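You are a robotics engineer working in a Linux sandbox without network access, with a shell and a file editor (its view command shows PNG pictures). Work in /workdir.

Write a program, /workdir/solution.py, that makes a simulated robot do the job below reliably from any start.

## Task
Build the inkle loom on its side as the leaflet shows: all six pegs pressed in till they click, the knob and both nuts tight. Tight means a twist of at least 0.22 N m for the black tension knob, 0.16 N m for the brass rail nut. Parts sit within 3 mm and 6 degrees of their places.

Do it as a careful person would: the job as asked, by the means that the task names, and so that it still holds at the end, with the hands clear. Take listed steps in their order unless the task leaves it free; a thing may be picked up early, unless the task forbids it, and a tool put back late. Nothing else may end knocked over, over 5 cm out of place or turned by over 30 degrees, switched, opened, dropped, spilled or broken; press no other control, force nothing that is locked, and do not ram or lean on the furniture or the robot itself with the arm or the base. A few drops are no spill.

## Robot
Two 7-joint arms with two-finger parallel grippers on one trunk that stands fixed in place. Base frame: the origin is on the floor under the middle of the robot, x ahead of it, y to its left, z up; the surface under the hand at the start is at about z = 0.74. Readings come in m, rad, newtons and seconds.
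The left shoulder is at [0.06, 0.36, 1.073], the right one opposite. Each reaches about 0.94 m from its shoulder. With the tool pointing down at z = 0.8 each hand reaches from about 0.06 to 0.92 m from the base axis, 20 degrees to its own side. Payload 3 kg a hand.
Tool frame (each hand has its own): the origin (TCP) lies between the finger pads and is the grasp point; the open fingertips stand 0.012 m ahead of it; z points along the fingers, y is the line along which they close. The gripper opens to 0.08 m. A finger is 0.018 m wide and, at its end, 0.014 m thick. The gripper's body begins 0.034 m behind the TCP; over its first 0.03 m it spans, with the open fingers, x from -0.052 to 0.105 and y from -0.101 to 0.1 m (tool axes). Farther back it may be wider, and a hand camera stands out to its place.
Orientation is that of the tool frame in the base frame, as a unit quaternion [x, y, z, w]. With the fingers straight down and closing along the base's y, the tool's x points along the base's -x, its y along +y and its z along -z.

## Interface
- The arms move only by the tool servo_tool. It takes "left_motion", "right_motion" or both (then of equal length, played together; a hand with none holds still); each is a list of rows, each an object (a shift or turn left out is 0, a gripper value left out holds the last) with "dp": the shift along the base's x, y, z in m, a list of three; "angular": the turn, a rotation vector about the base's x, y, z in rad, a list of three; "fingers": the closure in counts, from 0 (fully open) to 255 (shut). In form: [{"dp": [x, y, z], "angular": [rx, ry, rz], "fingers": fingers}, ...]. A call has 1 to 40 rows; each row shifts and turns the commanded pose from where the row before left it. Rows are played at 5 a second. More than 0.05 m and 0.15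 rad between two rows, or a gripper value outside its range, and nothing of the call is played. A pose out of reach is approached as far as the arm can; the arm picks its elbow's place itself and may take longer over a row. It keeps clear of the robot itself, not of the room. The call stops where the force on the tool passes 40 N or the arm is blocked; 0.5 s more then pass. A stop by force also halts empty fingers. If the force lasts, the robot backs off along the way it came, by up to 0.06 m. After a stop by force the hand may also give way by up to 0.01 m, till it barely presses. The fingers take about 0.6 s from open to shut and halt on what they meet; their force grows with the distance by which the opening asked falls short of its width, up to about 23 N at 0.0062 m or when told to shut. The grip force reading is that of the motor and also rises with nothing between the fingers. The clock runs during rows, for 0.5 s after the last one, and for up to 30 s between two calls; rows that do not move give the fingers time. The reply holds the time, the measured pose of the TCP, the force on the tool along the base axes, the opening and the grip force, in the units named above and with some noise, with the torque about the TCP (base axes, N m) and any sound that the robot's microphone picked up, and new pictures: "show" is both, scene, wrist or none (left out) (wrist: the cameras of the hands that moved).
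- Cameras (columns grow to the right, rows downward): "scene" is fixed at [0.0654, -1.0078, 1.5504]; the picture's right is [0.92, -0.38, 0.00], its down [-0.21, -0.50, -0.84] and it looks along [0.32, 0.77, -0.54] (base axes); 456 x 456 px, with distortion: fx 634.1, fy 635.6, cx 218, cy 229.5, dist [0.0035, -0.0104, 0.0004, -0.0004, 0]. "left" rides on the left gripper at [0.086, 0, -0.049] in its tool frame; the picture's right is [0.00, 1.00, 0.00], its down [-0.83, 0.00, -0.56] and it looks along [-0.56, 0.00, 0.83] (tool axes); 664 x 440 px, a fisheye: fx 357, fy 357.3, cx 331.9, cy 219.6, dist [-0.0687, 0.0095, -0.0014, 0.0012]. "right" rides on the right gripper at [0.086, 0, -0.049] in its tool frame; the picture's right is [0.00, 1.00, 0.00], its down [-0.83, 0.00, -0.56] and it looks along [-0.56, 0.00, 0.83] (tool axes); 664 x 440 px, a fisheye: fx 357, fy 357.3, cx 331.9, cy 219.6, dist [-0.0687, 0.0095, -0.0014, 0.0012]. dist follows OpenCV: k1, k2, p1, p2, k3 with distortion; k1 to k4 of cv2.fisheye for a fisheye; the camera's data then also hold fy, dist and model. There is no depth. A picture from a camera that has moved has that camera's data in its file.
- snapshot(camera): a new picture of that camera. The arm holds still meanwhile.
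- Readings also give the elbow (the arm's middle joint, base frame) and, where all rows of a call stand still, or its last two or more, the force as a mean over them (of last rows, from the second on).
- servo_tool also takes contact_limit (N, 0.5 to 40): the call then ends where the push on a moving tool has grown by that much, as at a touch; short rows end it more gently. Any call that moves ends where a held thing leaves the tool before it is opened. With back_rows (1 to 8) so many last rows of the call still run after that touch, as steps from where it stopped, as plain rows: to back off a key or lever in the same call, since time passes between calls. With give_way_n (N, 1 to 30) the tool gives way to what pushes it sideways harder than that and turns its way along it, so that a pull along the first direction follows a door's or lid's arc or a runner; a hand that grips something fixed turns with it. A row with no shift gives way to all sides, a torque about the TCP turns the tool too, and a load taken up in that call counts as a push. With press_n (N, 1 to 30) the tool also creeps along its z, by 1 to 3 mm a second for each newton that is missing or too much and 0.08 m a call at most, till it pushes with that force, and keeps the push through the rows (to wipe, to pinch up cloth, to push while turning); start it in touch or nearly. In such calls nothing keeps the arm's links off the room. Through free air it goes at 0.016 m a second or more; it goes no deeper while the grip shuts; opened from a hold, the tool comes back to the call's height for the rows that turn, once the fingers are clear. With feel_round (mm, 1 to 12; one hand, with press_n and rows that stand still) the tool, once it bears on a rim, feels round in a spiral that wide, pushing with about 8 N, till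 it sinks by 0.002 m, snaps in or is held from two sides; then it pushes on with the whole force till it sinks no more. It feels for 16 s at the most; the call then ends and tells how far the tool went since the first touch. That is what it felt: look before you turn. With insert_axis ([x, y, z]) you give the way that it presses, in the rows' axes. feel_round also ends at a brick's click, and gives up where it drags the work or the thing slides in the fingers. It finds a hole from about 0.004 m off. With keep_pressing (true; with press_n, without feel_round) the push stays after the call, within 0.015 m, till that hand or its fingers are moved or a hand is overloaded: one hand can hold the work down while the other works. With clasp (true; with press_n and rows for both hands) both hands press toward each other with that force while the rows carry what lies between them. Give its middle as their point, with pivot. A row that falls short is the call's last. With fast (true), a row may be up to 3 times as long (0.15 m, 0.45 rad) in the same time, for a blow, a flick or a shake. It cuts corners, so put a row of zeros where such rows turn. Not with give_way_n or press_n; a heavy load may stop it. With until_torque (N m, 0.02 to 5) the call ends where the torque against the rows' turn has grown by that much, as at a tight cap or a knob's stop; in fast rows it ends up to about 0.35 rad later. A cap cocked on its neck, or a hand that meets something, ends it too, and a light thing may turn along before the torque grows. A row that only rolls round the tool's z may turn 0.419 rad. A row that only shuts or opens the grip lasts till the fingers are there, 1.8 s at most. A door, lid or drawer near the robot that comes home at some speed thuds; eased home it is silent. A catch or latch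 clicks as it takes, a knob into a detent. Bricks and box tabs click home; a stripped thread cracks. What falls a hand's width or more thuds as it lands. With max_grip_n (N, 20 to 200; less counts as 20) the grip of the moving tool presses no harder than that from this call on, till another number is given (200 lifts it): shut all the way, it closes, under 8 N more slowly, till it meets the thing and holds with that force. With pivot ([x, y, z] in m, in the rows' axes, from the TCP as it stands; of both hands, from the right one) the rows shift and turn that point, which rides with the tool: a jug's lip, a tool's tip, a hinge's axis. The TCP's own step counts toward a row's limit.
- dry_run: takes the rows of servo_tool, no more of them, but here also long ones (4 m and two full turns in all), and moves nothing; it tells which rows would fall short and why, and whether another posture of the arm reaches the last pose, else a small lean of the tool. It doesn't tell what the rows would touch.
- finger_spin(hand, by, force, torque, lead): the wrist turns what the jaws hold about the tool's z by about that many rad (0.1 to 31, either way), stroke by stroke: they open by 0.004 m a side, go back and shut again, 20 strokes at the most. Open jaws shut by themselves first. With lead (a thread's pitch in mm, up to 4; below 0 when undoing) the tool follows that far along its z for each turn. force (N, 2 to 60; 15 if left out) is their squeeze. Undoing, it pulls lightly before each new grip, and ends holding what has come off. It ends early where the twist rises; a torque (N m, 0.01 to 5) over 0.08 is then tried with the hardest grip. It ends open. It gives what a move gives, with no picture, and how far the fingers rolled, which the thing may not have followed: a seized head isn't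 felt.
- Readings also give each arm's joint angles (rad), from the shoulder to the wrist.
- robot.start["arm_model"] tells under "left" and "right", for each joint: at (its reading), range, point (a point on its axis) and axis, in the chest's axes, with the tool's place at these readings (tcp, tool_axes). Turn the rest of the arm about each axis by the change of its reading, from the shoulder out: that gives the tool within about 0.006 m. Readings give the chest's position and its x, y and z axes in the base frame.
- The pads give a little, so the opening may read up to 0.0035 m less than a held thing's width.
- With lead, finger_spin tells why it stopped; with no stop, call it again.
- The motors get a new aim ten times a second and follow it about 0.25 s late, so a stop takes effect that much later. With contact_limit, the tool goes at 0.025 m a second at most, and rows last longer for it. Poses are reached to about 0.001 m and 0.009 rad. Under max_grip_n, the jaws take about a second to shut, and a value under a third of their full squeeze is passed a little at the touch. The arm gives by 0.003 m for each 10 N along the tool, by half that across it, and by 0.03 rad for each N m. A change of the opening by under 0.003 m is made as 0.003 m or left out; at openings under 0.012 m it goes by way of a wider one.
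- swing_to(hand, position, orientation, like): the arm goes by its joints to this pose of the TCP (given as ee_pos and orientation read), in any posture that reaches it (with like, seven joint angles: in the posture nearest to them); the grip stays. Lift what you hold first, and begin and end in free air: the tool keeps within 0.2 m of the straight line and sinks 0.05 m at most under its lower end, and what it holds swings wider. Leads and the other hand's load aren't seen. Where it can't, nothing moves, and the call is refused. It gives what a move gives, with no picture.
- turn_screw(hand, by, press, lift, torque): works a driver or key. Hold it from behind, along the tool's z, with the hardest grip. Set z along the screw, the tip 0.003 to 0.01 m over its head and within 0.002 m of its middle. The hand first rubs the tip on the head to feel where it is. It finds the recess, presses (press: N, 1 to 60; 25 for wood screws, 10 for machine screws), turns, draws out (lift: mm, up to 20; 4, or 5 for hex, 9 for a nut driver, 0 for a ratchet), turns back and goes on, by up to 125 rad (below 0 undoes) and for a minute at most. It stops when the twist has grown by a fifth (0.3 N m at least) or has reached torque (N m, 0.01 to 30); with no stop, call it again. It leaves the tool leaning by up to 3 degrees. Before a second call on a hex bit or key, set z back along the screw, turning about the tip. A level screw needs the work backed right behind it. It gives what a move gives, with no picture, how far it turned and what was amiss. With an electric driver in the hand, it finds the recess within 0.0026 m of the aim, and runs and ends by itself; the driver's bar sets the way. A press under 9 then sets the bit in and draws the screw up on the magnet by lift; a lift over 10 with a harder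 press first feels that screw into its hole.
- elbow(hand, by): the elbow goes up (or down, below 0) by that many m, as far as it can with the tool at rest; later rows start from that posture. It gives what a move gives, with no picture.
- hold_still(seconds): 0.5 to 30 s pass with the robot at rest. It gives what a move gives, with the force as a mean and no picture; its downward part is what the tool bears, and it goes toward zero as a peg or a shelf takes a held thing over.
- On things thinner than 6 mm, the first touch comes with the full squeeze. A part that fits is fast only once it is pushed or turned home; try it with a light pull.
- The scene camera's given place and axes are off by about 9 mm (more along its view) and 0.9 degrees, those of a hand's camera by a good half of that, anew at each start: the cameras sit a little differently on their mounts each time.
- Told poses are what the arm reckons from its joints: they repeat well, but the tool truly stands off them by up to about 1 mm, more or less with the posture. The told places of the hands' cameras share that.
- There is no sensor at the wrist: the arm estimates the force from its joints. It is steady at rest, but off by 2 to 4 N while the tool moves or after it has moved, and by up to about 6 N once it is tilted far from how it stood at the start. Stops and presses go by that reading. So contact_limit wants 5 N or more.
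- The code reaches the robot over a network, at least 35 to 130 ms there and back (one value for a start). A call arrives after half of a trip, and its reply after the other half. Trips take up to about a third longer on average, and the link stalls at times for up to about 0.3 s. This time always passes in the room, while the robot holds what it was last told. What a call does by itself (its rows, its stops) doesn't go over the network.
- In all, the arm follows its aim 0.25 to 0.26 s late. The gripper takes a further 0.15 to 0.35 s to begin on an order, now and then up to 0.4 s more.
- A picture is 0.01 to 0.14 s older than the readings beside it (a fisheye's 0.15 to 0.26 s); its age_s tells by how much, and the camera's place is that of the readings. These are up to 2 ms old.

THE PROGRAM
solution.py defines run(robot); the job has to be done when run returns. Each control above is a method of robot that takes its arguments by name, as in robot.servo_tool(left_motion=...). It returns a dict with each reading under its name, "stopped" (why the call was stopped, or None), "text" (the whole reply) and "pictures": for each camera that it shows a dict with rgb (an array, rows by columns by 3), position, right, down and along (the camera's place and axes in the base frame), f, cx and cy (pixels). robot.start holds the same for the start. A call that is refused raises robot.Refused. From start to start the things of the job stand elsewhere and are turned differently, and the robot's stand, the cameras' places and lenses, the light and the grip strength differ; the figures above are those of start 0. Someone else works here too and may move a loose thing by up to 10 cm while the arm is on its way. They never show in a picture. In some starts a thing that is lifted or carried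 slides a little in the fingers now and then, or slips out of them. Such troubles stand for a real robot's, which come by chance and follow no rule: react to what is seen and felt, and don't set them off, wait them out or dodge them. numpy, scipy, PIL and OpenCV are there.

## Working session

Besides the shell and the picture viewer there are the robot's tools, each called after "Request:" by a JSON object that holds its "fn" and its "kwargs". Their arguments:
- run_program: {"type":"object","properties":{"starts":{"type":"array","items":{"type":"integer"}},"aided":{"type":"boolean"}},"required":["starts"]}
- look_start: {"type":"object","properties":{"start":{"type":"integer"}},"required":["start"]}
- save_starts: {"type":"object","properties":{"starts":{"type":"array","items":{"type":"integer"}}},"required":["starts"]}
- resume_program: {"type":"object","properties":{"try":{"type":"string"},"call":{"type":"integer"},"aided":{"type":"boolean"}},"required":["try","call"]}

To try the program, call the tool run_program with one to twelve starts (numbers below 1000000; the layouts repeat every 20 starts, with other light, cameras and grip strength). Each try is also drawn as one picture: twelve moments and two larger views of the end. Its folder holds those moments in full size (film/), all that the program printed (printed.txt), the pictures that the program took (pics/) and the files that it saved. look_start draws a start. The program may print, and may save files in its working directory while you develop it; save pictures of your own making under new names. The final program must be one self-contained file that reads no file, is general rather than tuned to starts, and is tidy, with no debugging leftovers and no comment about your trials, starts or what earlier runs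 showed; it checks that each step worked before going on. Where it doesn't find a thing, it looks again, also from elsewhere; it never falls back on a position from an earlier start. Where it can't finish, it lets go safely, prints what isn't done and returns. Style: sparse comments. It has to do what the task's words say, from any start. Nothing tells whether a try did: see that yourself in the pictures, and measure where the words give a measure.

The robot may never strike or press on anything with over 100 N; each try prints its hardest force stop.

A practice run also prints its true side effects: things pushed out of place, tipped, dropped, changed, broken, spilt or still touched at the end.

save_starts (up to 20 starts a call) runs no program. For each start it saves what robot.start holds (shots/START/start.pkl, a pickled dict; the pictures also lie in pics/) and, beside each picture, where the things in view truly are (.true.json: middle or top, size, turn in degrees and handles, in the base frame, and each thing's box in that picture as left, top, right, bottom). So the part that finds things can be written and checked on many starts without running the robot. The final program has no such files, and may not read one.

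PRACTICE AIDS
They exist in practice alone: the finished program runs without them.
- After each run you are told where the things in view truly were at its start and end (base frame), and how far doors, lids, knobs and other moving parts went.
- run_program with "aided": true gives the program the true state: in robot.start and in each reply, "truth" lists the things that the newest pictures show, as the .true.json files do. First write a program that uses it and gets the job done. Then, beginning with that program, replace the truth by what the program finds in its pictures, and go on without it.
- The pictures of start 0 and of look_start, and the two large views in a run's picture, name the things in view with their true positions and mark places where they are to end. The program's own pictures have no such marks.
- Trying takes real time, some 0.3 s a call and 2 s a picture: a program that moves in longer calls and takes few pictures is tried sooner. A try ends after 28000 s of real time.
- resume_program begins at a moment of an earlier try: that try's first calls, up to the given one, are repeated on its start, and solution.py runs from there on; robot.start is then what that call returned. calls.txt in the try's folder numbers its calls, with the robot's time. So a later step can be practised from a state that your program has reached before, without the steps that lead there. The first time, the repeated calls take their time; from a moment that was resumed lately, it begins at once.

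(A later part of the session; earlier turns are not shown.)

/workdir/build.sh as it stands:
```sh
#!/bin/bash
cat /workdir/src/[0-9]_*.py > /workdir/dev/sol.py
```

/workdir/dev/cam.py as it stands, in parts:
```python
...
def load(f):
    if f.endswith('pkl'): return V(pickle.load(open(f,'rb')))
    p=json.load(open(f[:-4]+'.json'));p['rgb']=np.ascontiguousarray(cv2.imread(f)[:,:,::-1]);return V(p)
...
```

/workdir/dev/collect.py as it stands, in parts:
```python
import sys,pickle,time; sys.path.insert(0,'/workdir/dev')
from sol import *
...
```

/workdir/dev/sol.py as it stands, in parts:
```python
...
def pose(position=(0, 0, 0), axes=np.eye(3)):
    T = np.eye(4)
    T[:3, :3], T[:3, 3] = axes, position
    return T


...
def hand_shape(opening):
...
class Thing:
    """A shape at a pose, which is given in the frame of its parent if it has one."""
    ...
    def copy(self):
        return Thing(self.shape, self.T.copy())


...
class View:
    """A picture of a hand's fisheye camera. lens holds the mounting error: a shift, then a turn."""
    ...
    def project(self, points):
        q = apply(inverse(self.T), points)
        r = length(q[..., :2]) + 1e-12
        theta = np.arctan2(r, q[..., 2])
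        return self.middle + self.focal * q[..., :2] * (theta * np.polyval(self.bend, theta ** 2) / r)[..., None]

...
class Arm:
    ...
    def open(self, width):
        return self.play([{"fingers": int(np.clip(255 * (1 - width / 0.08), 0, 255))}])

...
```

Request:
{"fn": "run_program", "kwargs": {"starts": [3,4,5,6,11,13,16,18,19,35], "aided": true}}

```text
start 3: the program ran to its end; ended at 122 s after 111 calls; force stops 0; side effects: none; picture: runs/013_start3/film.png
truly, at the start (base frame, m): loom frame middle [0.468, 0.074, 0.812], turned -88.0 degrees; steel loom washer middle [0.379, -0.178, 0.758], turned -88.0 degrees; dark tension sleeve middle [0.567, -0.288, 0.785], turned -22.0 degrees; dark side rail middle [0.286, 0.138, 0.762], turned -99.0 degrees; warp peg middle [0.373, 0.397, 0.801], turned -88.0 degrees; warp peg middle [0.374, 0.342, 0.801], turned -88.0 degrees; warp peg middle [0.433, 0.399, 0.801], turned -88.0 degrees; warp peg middle [0.434, 0.344, 0.801], turned -88.0 degrees; warp peg middle [0.493, 0.4, 0.801], turned -88.0 degrees; warp peg middle [0.494, 0.345, 0.801], turned -88.0 degrees; black tension knob middle [0.501, -0.197, 0.758], turned -3.0 degrees; brass rail nut middle [0.385, -0.335, 0.748], turned 14.0 degrees; brass rail nut middle [0.397, -0.225, 0.758], turned -45.0 degrees; warp peg holder middle [0.433, 0.371, 0.759], turned -88.0 degrees; loom leaflet middle [0.765, 0.1, 0.873], turned -96.0 degrees; green project board middle [0.432, 0.073, 0.748], turned -88.0 degrees
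truly, at the end (base frame, m): loom frame middle [0.468, 0.074, 0.812], turned -88.0 degrees; steel loom washer middle [0.379, -0.178, 0.758], turned -88.0 degrees; dark tension sleeve middle [0.567, -0.288, 0.785], turned -22.0 degrees; dark side rail middle [0.286, 0.138, 0.762], turned -99.0 degrees; warp peg middle [0.373, 0.397, 0.801], turned -88.0 degrees; warp peg middle [0.374, 0.342, 0.801], turned -88.0 degrees; warp peg middle [0.433, 0.399, 0.801], turned -88.0 degrees; warp peg middle [0.434, 0.344, 0.801], turned -88.0 degrees; warp peg middle [0.493, 0.4, 0.801], turned -88.0 degrees; warp peg middle [0.494, 0.345, 0.801], turned -88.0 degrees; black tension knob middle [0.501, -0.197, 0.758], turned -3.0 degrees; brass rail nut middle [0.385, -0.335, 0.748], turned 14.0 degrees; brass rail nut middle [0.397, -0.225, 0.758], turned -45.0 degrees; green project board middle [0.432, 0.073, 0.748], turned -88.0 degrees; warp peg holder middle [0.433, 0.371, 0.759], turned -88.0 degrees
done 26 96.24782299995422 121.6

start 4: the program ran to its end; ended at 112 s after 109 calls; force stops 0; side effects: none; picture: runs/013_start4/film.png
truly, at the start (base frame, m): loom frame middle [0.571, 0.127, 0.812], turned -90.0 degrees; steel loom washer middle [0.475, -0.123, 0.758], turned -90.0 degrees; dark tension sleeve middle [0.482, -0.287, 0.754], turned 179.0 degrees; dark side rail middle [0.385, -0.001, 0.762], turned 80.0 degrees; warp peg middle [0.485, 0.452, 0.801], turned -90.0 degrees; warp peg middle [0.485, 0.397, 0.801], turned -90.0 degrees; warp peg middle [0.545, 0.452, 0.801], turned -90.0 degrees; warp peg middle [0.545, 0.397, 0.801], turned -90.0 degrees; warp peg middle [0.605, 0.452, 0.801], turned -90.0 degrees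; warp peg middle [0.605, 0.397, 0.801], turned -90.0 degrees; black tension knob middle [0.654, -0.212, 0.758], turned 119.0 degrees; brass rail nut middle [0.676, -0.147, 0.758], turned 100.0 degrees; brass rail nut middle [0.541, -0.157, 0.758], turned 88.0 degrees; warp peg holder middle [0.545, 0.424, 0.759], turned -90.0 degrees; loom leaflet middle [0.888, 0.129, 0.873], turned -92.0 degrees; green project board middle [0.535, 0.127, 0.748], turned -90.0 degrees
truly, at the end (base frame, m): loom frame middle [0.571, 0.127, 0.812], turned -90.0 degrees; steel loom washer middle [0.475, -0.123, 0.758], turned -90.0 degrees; dark tension sleeve middle [0.482, -0.287, 0.754], turned 179.0 degrees; dark side rail middle [0.385, -0.001, 0.762], turned 80.0 degrees; warp peg middle [0.485, 0.452, 0.801], turned -90.0 degrees; warp peg middle [0.485, 0.397, 0.801], turned -90.0 degrees; warp peg middle [0.545, 0.452, 0.801], turned -90.0 degrees; warp peg middle [0.545, 0.397, 0.801], turned -90.0 degrees; warp peg middle [0.605, 0.452, 0.801], turned -90.0 degrees; warp peg middle [0.605, 0.397, 0.801], turned -90.0 degrees; black tension knob middle [0.654, -0.212, 0.758], turned 119.0 degrees; brass rail nut middle [0.676, -0.147, 0.758], turned 100.0 degrees; brass rail nut middle [0.541, -0.157, 0.758], turned 88.0 degrees; green project board middle [0.535, 0.127, 0.748], turned -90.0 degrees; warp peg holder middle [0.545, 0.424, 0.759], turned -90.0 degrees; swift arm middle [0.63, 0.842, 0.748], turned -90.0 degrees
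done 26 87.88626527786255 112.2

start 5: the program ran to its end; ended at 120 s after 111 calls; force stops 0; side effects: none; picture: runs/013_start5/film.png
truly, at the start (base frame, m): loom frame middle [0.471, -0.073, 0.812], turned -90.0 degrees; steel loom washer middle [0.375, -0.323, 0.758], turned -90.0 degrees; dark tension sleeve middle [0.502, -0.341, 0.785], turned -38.0 degrees; dark side rail middle [0.329, -0.022, 0.763], turned 85.0 degrees; warp peg middle [0.385, 0.252, 0.801], turned -90.0 degrees; warp peg middle [0.385, 0.197, 0.801], turned -90.0 degrees; warp peg middle [0.445, 0.252, 0.801], turned -90.0 degrees; warp peg middle [0.445, 0.197, 0.801], turned -90.0 degrees; warp peg middle [0.505, 0.252, 0.801], turned -90.0 degrees; warp peg middle [0.505, 0.197, 0.801], turned -90.0 degrees; black tension knob middle [0.408, -0.456, 0.75], turned -32.0 degrees; brass rail nut middle [0.366, -0.381, 0.758], turned 111.0 degrees; brass rail nut middle [0.541, -0.283, 0.758], turned 12.0 degrees; green project board middle [0.435, -0.073, 0.748], turned -90.0 degrees; warp peg holder middle [0.445, 0.225, 0.759], turned -90.0 degrees; loom leaflet middle [0.781, -0.051, 0.873], turned -101.0 degrees
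truly, at the end (base frame, m): loom frame middle [0.471, -0.073, 0.812], turned -90.0 degrees; steel loom washer middle [0.375, -0.323, 0.758], turned -90.0 degrees; dark tension sleeve middle [0.502, -0.341, 0.785], turned -38.0 degrees; dark side rail middle [0.329, -0.022, 0.763], turned 85.0 degrees; warp peg middle [0.385, 0.252, 0.801], turned -90.0 degrees; warp peg middle [0.385, 0.197, 0.801], turned -90.0 degrees; warp peg middle [0.445, 0.252, 0.801], turned -90.0 degrees; warp peg middle [0.445, 0.197, 0.801], turned -90.0 degrees; warp peg middle [0.505, 0.252, 0.801], turned -90.0 degrees; warp peg middle [0.505, 0.197, 0.801], turned -90.0 degrees; black tension knob middle [0.408, -0.456, 0.75], turned -32.0 degrees; brass rail nut middle [0.366, -0.381, 0.758], turned 111.0 degrees; brass rail nut middle [0.541, -0.283, 0.758], turned 12.0 degrees; green project board middle [0.435, -0.073, 0.748], turned -90.0 degrees; swift arm middle [0.53, 0.642, 0.748], turned -90.0 degrees; warp peg holder middle [0.445, 0.225, 0.759], turned -90.0 degrees
done 26 97.02465510368347 119.9

start 6: the program ran to its end; ended at 135 s after 115 calls; force stops 0; side effects: none; picture: runs/013_start6/film.png
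truly, at the start (base frame, m): loom frame middle [0.468, 0.061, 0.812], turned 91.0 degrees; steel loom washer middle [0.375, -0.173, 0.758], turned -90.0 degrees; dark tension sleeve middle [0.579, -0.223, 0.785], turned 172.0 degrees; dark side rail middle [0.26, 0.058, 0.752], turned -89.0 degrees; warp peg middle [0.385, 0.402, 0.801], turned -90.0 degrees; warp peg middle [0.385, 0.347, 0.801], turned -90.0 degrees; warp peg middle [0.445, 0.402, 0.801], turned -90.0 degrees; warp peg middle [0.445, 0.347, 0.801], turned -90.0 degrees; warp peg middle [0.505, 0.402, 0.801], turned -90.0 degrees; warp peg middle [0.505, 0.347, 0.801], turned -90.0 degrees; black tension knob middle [0.359, -0.237, 0.758], turned 178.0 degrees; brass rail nut middle [0.424, -0.157, 0.758], turned 46.0 degrees; brass rail nut middle [0.355, -0.307, 0.748], turned -63.0 degrees; loom leaflet middle [0.777, 0.036, 0.873], turned -94.0 degrees; warp peg holder middle [0.445, 0.374, 0.759], turned -90.0 degrees; green project board middle [0.435, 0.077, 0.748], turned -90.0 degrees
truly, at the end (base frame, m): loom frame middle [0.468, 0.061, 0.812], turned 91.0 degrees; steel loom washer middle [0.375, -0.173, 0.758], turned -90.0 degrees; dark tension sleeve middle [0.579, -0.223, 0.785], turned 172.0 degrees; dark side rail middle [0.26, 0.058, 0.752], turned -89.0 degrees; warp peg middle [0.385, 0.402, 0.801], turned -90.0 degrees; warp peg middle [0.385, 0.347, 0.801], turned -90.0 degrees; warp peg middle [0.445, 0.402, 0.801], turned -90.0 degrees; warp peg middle [0.445, 0.347, 0.801], turned -90.0 degrees; warp peg middle [0.505, 0.402, 0.801], turned -90.0 degrees; warp peg middle [0.505, 0.347, 0.801], turned -90.0 degrees; black tension knob middle [0.359, -0.237,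 0.758], turned 178.0 degrees; brass rail nut middle [0.424, -0.157, 0.758], turned 46.0 degrees; brass rail nut middle [0.355, -0.307, 0.748], turned -63.0 degrees; green project board middle [0.435, 0.077, 0.748], turned -90.0 degrees; warp peg holder middle [0.445, 0.374, 0.759], turned -90.0 degrees
done 26 105.74589800834656 134.8

start 11: the program ran to its end; ended at 121 s after 113 calls; force stops 0; side effects: none; picture: runs/013_start11/film.png
truly, at the start (base frame, m): loom frame middle [0.492, -0.076, 0.812], turned -87.0 degrees; steel loom washer middle [0.425, -0.323, 0.758], turned -90.0 degrees; dark tension sleeve middle [0.626, -0.165, 0.785], turned -106.0 degrees; dark side rail middle [0.315, -0.023, 0.754], turned -90.0 degrees; warp peg middle [0.435, 0.252, 0.801], turned -90.0 degrees; warp peg middle [0.435, 0.197, 0.801], turned -90.0 degrees; warp peg middle [0.495, 0.252, 0.801], turned -90.0 degrees; warp peg middle [0.495, 0.197, 0.801], turned -90.0 degrees; warp peg middle [0.555, 0.252, 0.801], turned -90.0 degrees; warp peg middle [0.555, 0.197, 0.801], turned -90.0 degrees; black tension knob middle [0.468, -0.458, 0.75], turned 4.0 degrees; brass rail nut middle [0.522, -0.346, 0.758], turned -164.0 degrees; brass rail nut middle [0.607, -0.415, 0.758], turned -155.0 degrees; loom leaflet middle [0.797, -0.109, 0.873], turned -91.0 degrees; warp peg holder middle [0.495, 0.225, 0.759], turned -90.0 degrees; green project board middle [0.485, -0.073, 0.748], turned -90.0 degrees
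truly, at the end (base frame, m): loom frame middle [0.492, -0.076, 0.812], turned -87.0 degrees; steel loom washer middle [0.425, -0.323, 0.758], turned -90.0 degrees; dark tension sleeve middle [0.626, -0.165, 0.785], turned -106.0 degrees; dark side rail middle [0.315, -0.023, 0.754], turned -90.0 degrees; warp peg middle [0.435, 0.252, 0.801], turned -90.0 degrees; warp peg middle [0.435, 0.197, 0.801], turned -90.0 degrees; warp peg middle [0.495, 0.252, 0.801], turned -90.0 degrees; warp peg middle [0.495, 0.197, 0.801], turned -90.0 degrees; warp peg middle [0.555, 0.252, 0.801], turned -90.0 degrees; warp peg middle [0.555, 0.197, 0.801], turned -90.0 degrees; black tension knob middle [0.468, -0.458, 0.75], turned 4.0 degrees; brass rail nut middle [0.522, -0.346, 0.758], turned -164.0 degrees; brass rail nut middle [0.607, -0.415, 0.758], turned -155.0 degrees; green project board middle [0.485, -0.073, 0.748], turned -90.0 degrees; swift arm middle [0.58, 0.642, 0.748], turned -90.0 degrees; warp peg holder middle [0.495, 0.225, 0.759], turned -90.0 degrees
done 26 93.37787461280823 120.7

start 13: the program ran to its end; ended at 115 s after 113 calls; force stops 0; side effects: none; picture: runs/013_start13/film.png
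truly, at the start (base frame, m): loom frame middle [0.571, -0.023, 0.812], turned -90.0 degrees; steel loom washer middle [0.475, -0.273, 0.758], turned -90.0 degrees; dark tension sleeve middle [0.661, -0.294, 0.785], turned 80.0 degrees; dark side rail middle [0.405, -0.023, 0.763], turned -90.0 degrees; warp peg middle [0.485, 0.302, 0.801], turned -90.0 degrees; warp peg middle [0.485, 0.247, 0.801], turned -90.0 degrees; warp peg middle [0.545, 0.302, 0.801], turned -90.0 degrees; warp peg middle [0.545, 0.247, 0.801], turned -90.0 degrees; warp peg middle [0.605, 0.302, 0.801], turned -90.0 degrees; warp peg middle [0.605, 0.247, 0.801], turned -90.0 degrees; black tension knob middle [0.519, -0.406, 0.753], turned 28.0 degrees; brass rail nut middle [0.642, -0.417, 0.752], turned -174.0 degrees; brass rail nut middle [0.531, -0.345, 0.758], turned -132.0 degrees; warp peg holder middle [0.545, 0.274, 0.759], turned -90.0 degrees; green project board middle [0.535, -0.023, 0.748], turned -90.0 degrees; loom leaflet middle [0.873, 0.058, 0.873], turned -85.0 degrees
truly, at the end (base frame, m): loom frame middle [0.571, -0.023, 0.812], turned -90.0 degrees; steel loom washer middle [0.475, -0.273, 0.758], turned -90.0 degrees; dark tension sleeve middle [0.661, -0.294, 0.785], turned 80.0 degrees; dark side rail middle [0.405, -0.023, 0.763], turned -90.0 degrees; warp peg middle [0.485, 0.302, 0.801], turned -90.0 degrees; warp peg middle [0.485, 0.247, 0.801], turned -90.0 degrees; warp peg middle [0.545, 0.302, 0.801], turned -90.0 degrees; warp peg middle [0.545, 0.247, 0.801], turned -90.0 degrees; warp peg middle [0.605, 0.302, 0.801], turned -90.0 degrees; warp peg middle [0.605, 0.247, 0.801], turned -90.0 degrees; black tension knob middle [0.519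, -0.406, 0.753], turned 28.0 degrees; brass rail nut middle [0.642, -0.417, 0.752], turned -174.0 degrees; brass rail nut middle [0.531, -0.345, 0.758], turned -132.0 degrees; green project board middle [0.535, -0.023, 0.748], turned -90.0 degrees; warp peg holder middle [0.545, 0.274, 0.759], turned -90.0 degrees; swift arm middle [0.63, 0.692, 0.748], turned -90.0 degrees
done 26 93.0986340045929 114.6

start 16: the program ran to its end; ended at 113 s after 111 calls; force stops 0; side effects: none; picture: runs/013_start16/film.png
truly, at the start (base frame, m): loom frame middle [0.656, -0.002, 0.812], turned 81.0 degrees; steel loom washer middle [0.525, -0.273, 0.758], turned -90.0 degrees; dark tension sleeve middle [0.585, -0.338, 0.785], turned 107.0 degrees; dark side rail middle [0.468, 0.26, 0.758], turned 94.0 degrees; warp peg middle [0.535, 0.302, 0.801], turned -90.0 degrees; warp peg middle [0.535, 0.247, 0.801], turned -90.0 degrees; warp peg middle [0.595, 0.302, 0.801], turned -90.0 degrees; warp peg middle [0.595, 0.247, 0.801], turned -90.0 degrees; warp peg middle [0.655, 0.302, 0.801], turned -90.0 degrees; warp peg middle [0.655, 0.247, 0.801], turned -90.0 degrees; black tension knob middle [0.516, -0.372, 0.758], turned -70.0 degrees; brass rail nut middle [0.638, -0.365, 0.758], turned -56.0 degrees; brass rail nut middle [0.663, -0.416, 0.748], turned -116.0 degrees; green project board middle [0.585, -0.023, 0.748], turned -90.0 degrees; warp peg holder middle [0.595, 0.274, 0.759], turned -90.0 degrees; loom leaflet middle [0.909, 0.023, 0.873], turned -87.0 degrees
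truly, at the end (base frame, m): loom frame middle [0.656, -0.002, 0.812], turned 81.0 degrees; steel loom washer middle [0.525, -0.273, 0.758], turned -90.0 degrees; dark tension sleeve middle [0.585, -0.338, 0.785], turned 107.0 degrees; dark side rail middle [0.468, 0.26, 0.758], turned 94.0 degrees; warp peg middle [0.535, 0.302, 0.801], turned -90.0 degrees; warp peg middle [0.535, 0.247, 0.801], turned -90.0 degrees; warp peg middle [0.595, 0.302, 0.801], turned -90.0 degrees; warp peg middle [0.595, 0.247, 0.801], turned -90.0 degrees; warp peg middle [0.655, 0.302, 0.801], turned -90.0 degrees; warp peg middle [0.655, 0.247, 0.801], turned -90.0 degrees; black tension knob middle [0.516, -0.372, 0.758], turned -70.0 degrees; brass rail nut middle [0.638, -0.365, 0.758], turned -56.0 degrees; brass rail nut middle [0.663, -0.416, 0.748], turned -116.0 degrees; warp peg holder middle [0.595, 0.274, 0.759], turned -90.0 degrees; green project board middle [0.585, -0.023, 0.748], turned -90.0 degrees
done 26 95.20198440551758 113.3

start 18: the program ran to its end; ended at 114 s after 111 calls; force stops 0; side effects: none; picture: runs/013_start18/film.png
truly, at the start (base frame, m): loom frame middle [0.518, -0.08, 0.812], turned -92.0 degrees; steel loom washer middle [0.412, -0.326, 0.758], turned -92.0 degrees; dark tension sleeve middle [0.59, -0.312, 0.785], turned -54.0 degrees; dark side rail middle [0.352, -0.073, 0.763], turned -92.0 degrees; warp peg middle [0.444, 0.248, 0.801], turned -92.0 degrees; warp peg middle [0.442, 0.193, 0.801], turned -92.0 degrees; warp peg middle [0.504, 0.246, 0.801], turned -92.0 degrees; warp peg middle [0.502, 0.191, 0.801], turned -92.0 degrees; warp peg middle [0.564, 0.244, 0.801], turned -92.0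 degrees; warp peg middle [0.562, 0.189, 0.801], turned -92.0 degrees; black tension knob middle [0.567, -0.464, 0.753], turned -77.0 degrees; brass rail nut middle [0.5, -0.335, 0.758], turned -16.0 degrees; brass rail nut middle [0.479, -0.426, 0.758], turned -163.0 degrees; loom leaflet middle [0.786, 0.019, 0.873], turned -91.0 degrees; warp peg holder middle [0.503, 0.219, 0.759], turned -92.0 degrees; green project board middle [0.482, -0.078, 0.748], turned -92.0 degrees
truly, at the end (base frame, m): loom frame middle [0.518, -0.08, 0.812], turned -92.0 degrees; steel loom washer middle [0.412, -0.326, 0.758], turned -92.0 degrees; dark tension sleeve middle [0.59, -0.312, 0.785], turned -54.0 degrees; dark side rail middle [0.352, -0.073, 0.763], turned -92.0 degrees; warp peg middle [0.444, 0.248, 0.801], turned -92.0 degrees; warp peg middle [0.442, 0.193, 0.801], turned -92.0 degrees; warp peg middle [0.504, 0.246, 0.801], turned -92.0 degrees; warp peg middle [0.502, 0.191, 0.801], turned -92.0 degrees; warp peg middle [0.564, 0.244, 0.801], turned -92.0 degrees; warp peg middle [0.562, 0.189, 0.801], turned -92.0 degrees; black tension knob middle [0.567, -0.464, 0.753], turned -77.0 degrees; brass rail nut middle [0.5, -0.335, 0.758], turned -16.0 degrees; brass rail nut middle [0.479, -0.426, 0.758], turned -163.0 degrees; green project board middle [0.482, -0.078, 0.748], turned -92.0 degrees; swift arm middle [0.58, 0.642, 0.748], turned -90.0 degrees; warp peg holder middle [0.503, 0.219, 0.759], turned -92.0 degrees
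done 26 92.72871685028076 113.9

start 19: the program ran to its end; ended at 122 s after 111 calls; force stops 0; side effects: none; picture: runs/013_start19/film.png
truly, at the start (base frame, m): loom frame middle [0.521, -0.023, 0.812], turned -90.0 degrees; steel loom washer middle [0.425, -0.273, 0.758], turned -90.0 degrees; dark tension sleeve middle [0.487, -0.285, 0.785], turned -76.0 degrees; dark side rail middle [0.361, -0.047, 0.763], turned 81.0 degrees; warp peg middle [0.435, 0.302, 0.801], turned -90.0 degrees; warp peg middle [0.435, 0.247, 0.801], turned -90.0 degrees; warp peg middle [0.495, 0.302, 0.801], turned -90.0 degrees; warp peg middle [0.495, 0.247, 0.801], turned -90.0 degrees; warp peg middle [0.555, 0.302, 0.801], turned -90.0 degrees; warp peg middle [0.555, 0.247, 0.801], turned -90.0 degrees; black tension knob middle [0.596, -0.417, 0.748], turned -179.0 degrees; brass rail nut middle [0.416, -0.426, 0.748], turned -146.0 degrees; brass rail nut middle [0.576, -0.356, 0.758], turned -154.0 degrees; warp peg holder middle [0.495, 0.274, 0.759], turned -90.0 degrees; green project board middle [0.485, -0.023, 0.748], turned -90.0 degrees; loom leaflet middle [0.806, -0.146, 0.873], turned -82.0 degrees
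truly, at the end (base frame, m): loom frame middle [0.521, -0.023, 0.812], turned -90.0 degrees; steel loom washer middle [0.425, -0.273, 0.758], turned -90.0 degrees; dark tension sleeve middle [0.487, -0.285, 0.785], turned -76.0 degrees; dark side rail middle [0.361, -0.047, 0.763], turned 81.0 degrees; warp peg middle [0.435, 0.302, 0.801], turned -90.0 degrees; warp peg middle [0.435, 0.247, 0.801], turned -90.0 degrees; warp peg middle [0.495, 0.302, 0.801], turned -90.0 degrees; warp peg middle [0.495, 0.247, 0.801], turned -90.0 degrees; warp peg middle [0.555, 0.302, 0.801], turned -90.0 degrees; warp peg middle [0.555, 0.247, 0.801], turned -90.0 degrees; black tension knob middle [0.596, -0.417, 0.748], turned -179.0 degrees; brass rail nut middle [0.416, -0.426, 0.748], turned -146.0 degrees; brass rail nut middle [0.576, -0.356, 0.758], turned -154.0 degrees; green project board middle [0.485, -0.023, 0.748], turned -90.0 degrees; swift arm middle [0.58, 0.692, 0.748], turned -90.0 degrees; warp peg holder middle [0.495, 0.274, 0.759], turned -90.0 degrees
done 26 100.50533723831177 121.6

start 35: the program ran to its end; ended at 126 s after 115 calls; force stops 0; side effects: none; picture: runs/013_start35/film.png
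truly, at the start (base frame, m): loom frame middle [0.475, 0.066, 0.812], turned -89.0 degrees; steel loom washer middle [0.385, -0.186, 0.758], turned -89.0 degrees; dark tension sleeve middle [0.352, 0.055, 0.785], turned 93.0 degrees; dark side rail middle [0.288, 0.103, 0.763], turned -92.0 degrees; warp peg middle [0.381, 0.389, 0.801], turned -89.0 degrees; warp peg middle [0.383, 0.334, 0.801], turned -89.0 degrees; warp peg middle [0.441, 0.39, 0.801], turned -89.0 degrees; warp peg middle [0.443, 0.335, 0.801], turned -89.0 degrees; warp peg middle [0.501, 0.392, 0.801], turned -89.0 degrees; warp peg middle [0.503, 0.337, 0.801], turned -89.0 degrees; black tension knob middle [0.483, -0.244, 0.758], turned 156.0 degrees; brass rail nut middle [0.48, -0.298, 0.758], turned -76.0 degrees; brass rail nut middle [0.54, -0.285, 0.758], turned 102.0 degrees; loom leaflet middle [0.741, -0.029, 0.873], turned -92.0 degrees; warp peg holder middle [0.442, 0.363, 0.759], turned -89.0 degrees; green project board middle [0.439, 0.065, 0.748], turned -89.0 degrees
truly, at the end (base frame, m): loom frame middle [0.475, 0.066, 0.812], turned -89.0 degrees; steel loom washer middle [0.385, -0.186, 0.758], turned -89.0 degrees; dark tension sleeve middle [0.352, 0.055, 0.785], turned 93.0 degrees; dark side rail middle [0.288, 0.103, 0.763], turned -92.0 degrees; warp peg middle [0.381, 0.389, 0.801], turned -89.0 degrees; warp peg middle [0.383, 0.334, 0.801], turned -89.0 degrees; warp peg middle [0.441, 0.39, 0.801], turned -89.0 degrees; warp peg middle [0.443, 0.335, 0.801], turned -89.0 degrees; warp peg middle [0.501, 0.392, 0.801], turned -89.0 degrees; warp peg middle [0.503, 0.337, 0.801], turned -89.0 degrees; black tension knob middle [0.483, -0.244, 0.758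], turned 156.0 degrees; brass rail nut middle [0.48, -0.298, 0.758], turned -76.0 degrees; brass rail nut middle [0.54, -0.285, 0.758], turned 102.0 degrees; green project board middle [0.439, 0.065, 0.748], turned -89.0 degrees; warp peg holder middle [0.442, 0.363, 0.759], turned -89.0 degrees
done 26 100.54909110069275 125.6
```

```bash
cd /workdir; mkdir -p data; for d in runs/01[23]_start*; do cp $d/data.pkl data/${d##*start}.pkl; done; ls data
cat > dev/dl.py <<'EOF'
import sys,pickle,time,glob,os; sys.path.insert(0,'/workdir/dev')
from sol import *
np.set_printoptions(precision=3,suppress=True,linewidth=200)
STARTS=sorted(int(os.path.basename(f)[:-4]) for f in glob.glob('/workdir/data/[0-9]*.pkl'))
def data(s):
    d=pickle.load(open(f'/workdir/data/{s}.pkl','rb')); lens={'left':np.zeros(6),'right':np.zeros(6)}
    f=f'/workdir/data/lens{s}.pkl'
    if os.path.exists(f): lens=pickle.load(open(f,'rb'))
    d['lens']=lens
    d['v']={k:View(x['picture'],Thing(hand_shape(x['opening']),x['T']),lens[x['side']]) for k,x in d['views'].items()}
    d['get']=lambda n:[t for t in d['truth'] if t['name']==n]
    return d
def bgr(v,g=1.0): return (255*(np.clip(v.rgb[:,:,::-1],0,255)/255)**g).astype(np.uint8).copy()
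def grid(ims,nc,out,sc=1):
    ims=[cv2.resize(i,None,fx=sc,fy=sc,interpolation=cv2.INTER_AREA if sc<1 else cv2.INTER_CUBIC) for i in ims]
    ims=[cv2.cvtColor(i,cv2.COLOR_GRAY2BGR) if i.ndim==2 else i for i in ims]
    H=max(i.shape[0] for i in ims);W=max(i.shape[1] for i in ims)
    ims=[cv2.copyMakeBorder(i,0,H-i.shape[0],0,W-i.shape[1],0) for i in ims]
    while len(ims)%nc: ims.append(np.zeros_like(ims[0]))
    cv2.imwrite('/workdir/dev/'+out,np.vstack([np.hstack(ims[i:i+nc]) for i in range(0,len(ims),nc)]))
def label(im,t): cv2.putText(im,str(t),(3,14),0,0.5,(0,255,255),1); return im
EOF
cat > dev/t.py <<'EOF'
from dl import *
grid([label(bgr(data(s)['v']['over_right']),s) for s in STARTS],4,'a.png',0.7)
EOF
python3 dev/t.py
```

```text
11.pkl
13.pkl
14.pkl
16.pkl
18.pkl
19.pkl
2.pkl
3.pkl
35.pkl
4.pkl
5.pkl
6.pkl
```

View /workdir/dev/a.png

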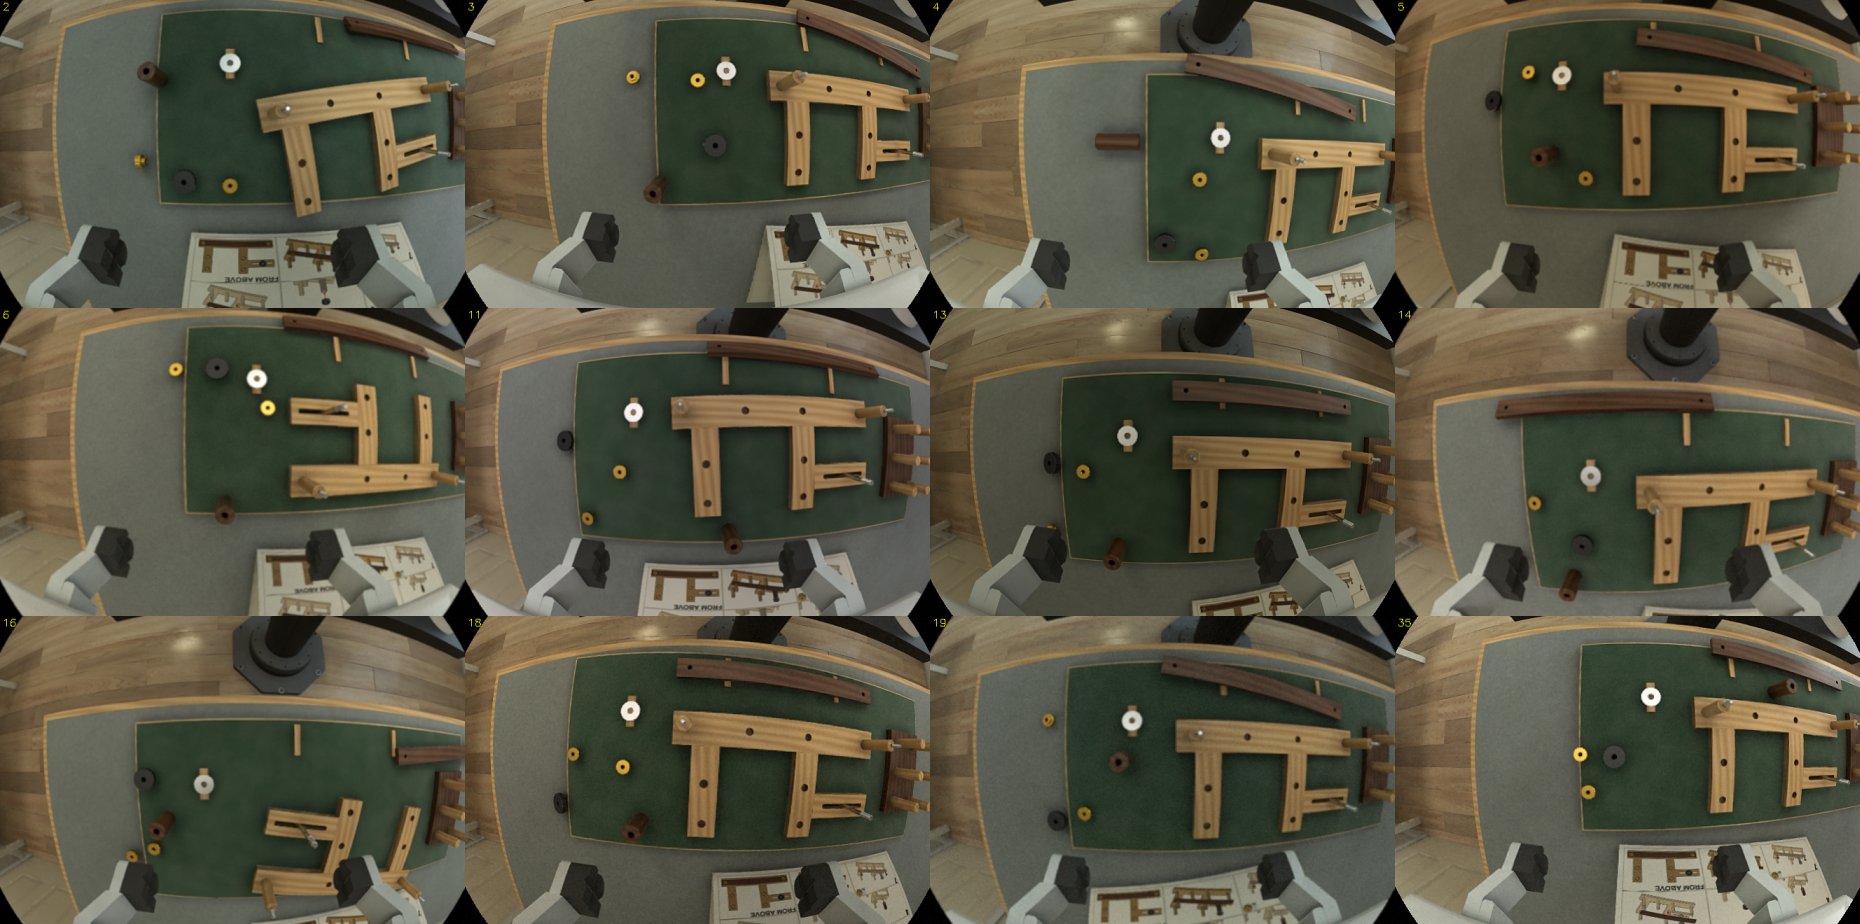

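```bash
cd /workdir/dev; cat >> dl.py <<'EOF'
def world(d):
    g=d['get']; f=g('loom frame')[0]; R=rot(Z*np.radians(f['yaw'])); o=np.array(f['centre'])-R@[0,0.071,0]; o[2]=FRAME_Z
    b=g('green project board')[0]; h=g('warp peg holder')[0]; r=g('dark side rail')[0]
    w=dict(frame=Thing(FRAME,pose(o,R)),board=Thing(BOARD,pose([*b['centre'][:2],BOARD_Z],rot(Z*np.radians(b['yaw']+90)))),
      holder=Thing(HOLDER,pose([*h['centre'][:2],0.768],rot(Z*np.radians(h['yaw']+90)))),rail=Thing(RAIL,pose(r['centre'],rot(Z*np.radians(r['yaw'])))))
    for i,p in enumerate(g('warp peg')): w[f'peg{i}']=Thing(PEG,pose([*p['centre'][:2],0.847]))
    S={'steel loom washer':WASHER,'dark tension sleeve':SLEEVE,'black tension knob':KNOB,'brass rail nut':NUT}
    for i,p in enumerate(d['parts']): w[f'part{i}']=Thing(S[p['name']],pose(np.array(p['centre'])+Z*0.003*(S[p['name']] in (KNOB,NUT))))
    return w
EOF
cat > t.py <<'EOF'
from dl import *
import collections
acc=collections.defaultdict(list)
for s in STARTS:
    d=data(s); w=world(d)
    for k,v in d['v'].items():
        if not k.startswith('part'): continue
        i=k.split('_')[0]; t=w[i]; c=v.project(t.position)
        im=cv2.GaussianBlur(v.rgb,(0,0),1.0)
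        # board reference
        L=np.log(im+4); a=L[...,0]-L[...,1]; b=L[...,2]-L[...,1]
        m=(a<-0.25)&(b<-0.05)
        ref=np.median(L[m],0)
        acc['ref'].append(np.r_[s,np.exp(ref)])
        x0,y0=(c-60).astype(int); crop=L[y0:y0+120,x0:x0+120]-ref
        A=crop[...,0]-crop[...,1];B=crop[...,2]-crop[...,1];V=crop[...,1]
        acc[t.shape.name].append((s,bgr(v,0.7)[y0:y0+120,x0:x0+120],A,B,V))
print(np.array(acc['ref'])[::10].round(0))
for n in ('knob','sleeve','nut','washer'):
    ims=[]
    for f in (lambda e:label(e[1].copy(),e[0]),lambda e:np.clip(128+(e[2]-0.4)*150,0,255).astype(np.uint8),lambda e:np.clip(128+e[3]*150,0,255).astype(np.uint8),lambda e:np.clip(128+e[4]*70,0,255).astype(np.uint8)):
        L=acc[n][::1] if n!='nut' else acc[n][::2]
        ims+=[f(e) for e in L[:24:1][::2][:6]+L[1::2][6:12]+L[1::2][:3]]
    grid(ims,15,n+'.png')
grid([cv2.imread(n+'.png') for n in ('knob','sleeve','nut')],1,'a.png')
EOF
python3 t.py
```

```text
[[ 2. 40. 54. 41.]
 [ 3. 46. 60. 44.]
 [ 4. 53. 69. 52.]
 [ 5. 41. 53. 35.]
 [ 6. 56. 73. 52.]
 [11. 44. 58. 45.]
 [13. 32. 42. 30.]
 [14. 39. 51. 36.]
 [16. 47. 62. 46.]
 [18. 43. 56. 39.]
 [19. 37. 49. 37.]
 [35. 57. 74. 55.]]
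numpy/_core/fromnumeric.py:3860: RuntimeWarning: Mean of empty slice.
  return _methods._mean(a, axis=axis, dtype=dtype,
numpy/_core/_methods.py:136: RuntimeWarning: invalid value encountered in divide
  ret = um.true_divide(
/workdir/dev/t.py:21: RuntimeWarning: invalid value encountered in cast
  for f in (lambda e:label(e[1].copy(),e[0]),lambda e:np.clip(128+(e[2]-0.4)*150,0,255).astype(np.uint8),lambda e:np.clip(128+e[3]*150,0,255).astype(np.uint8),lambda e:np.clip(128+e[4]*70,0,255).astype(np.uint8)):
```

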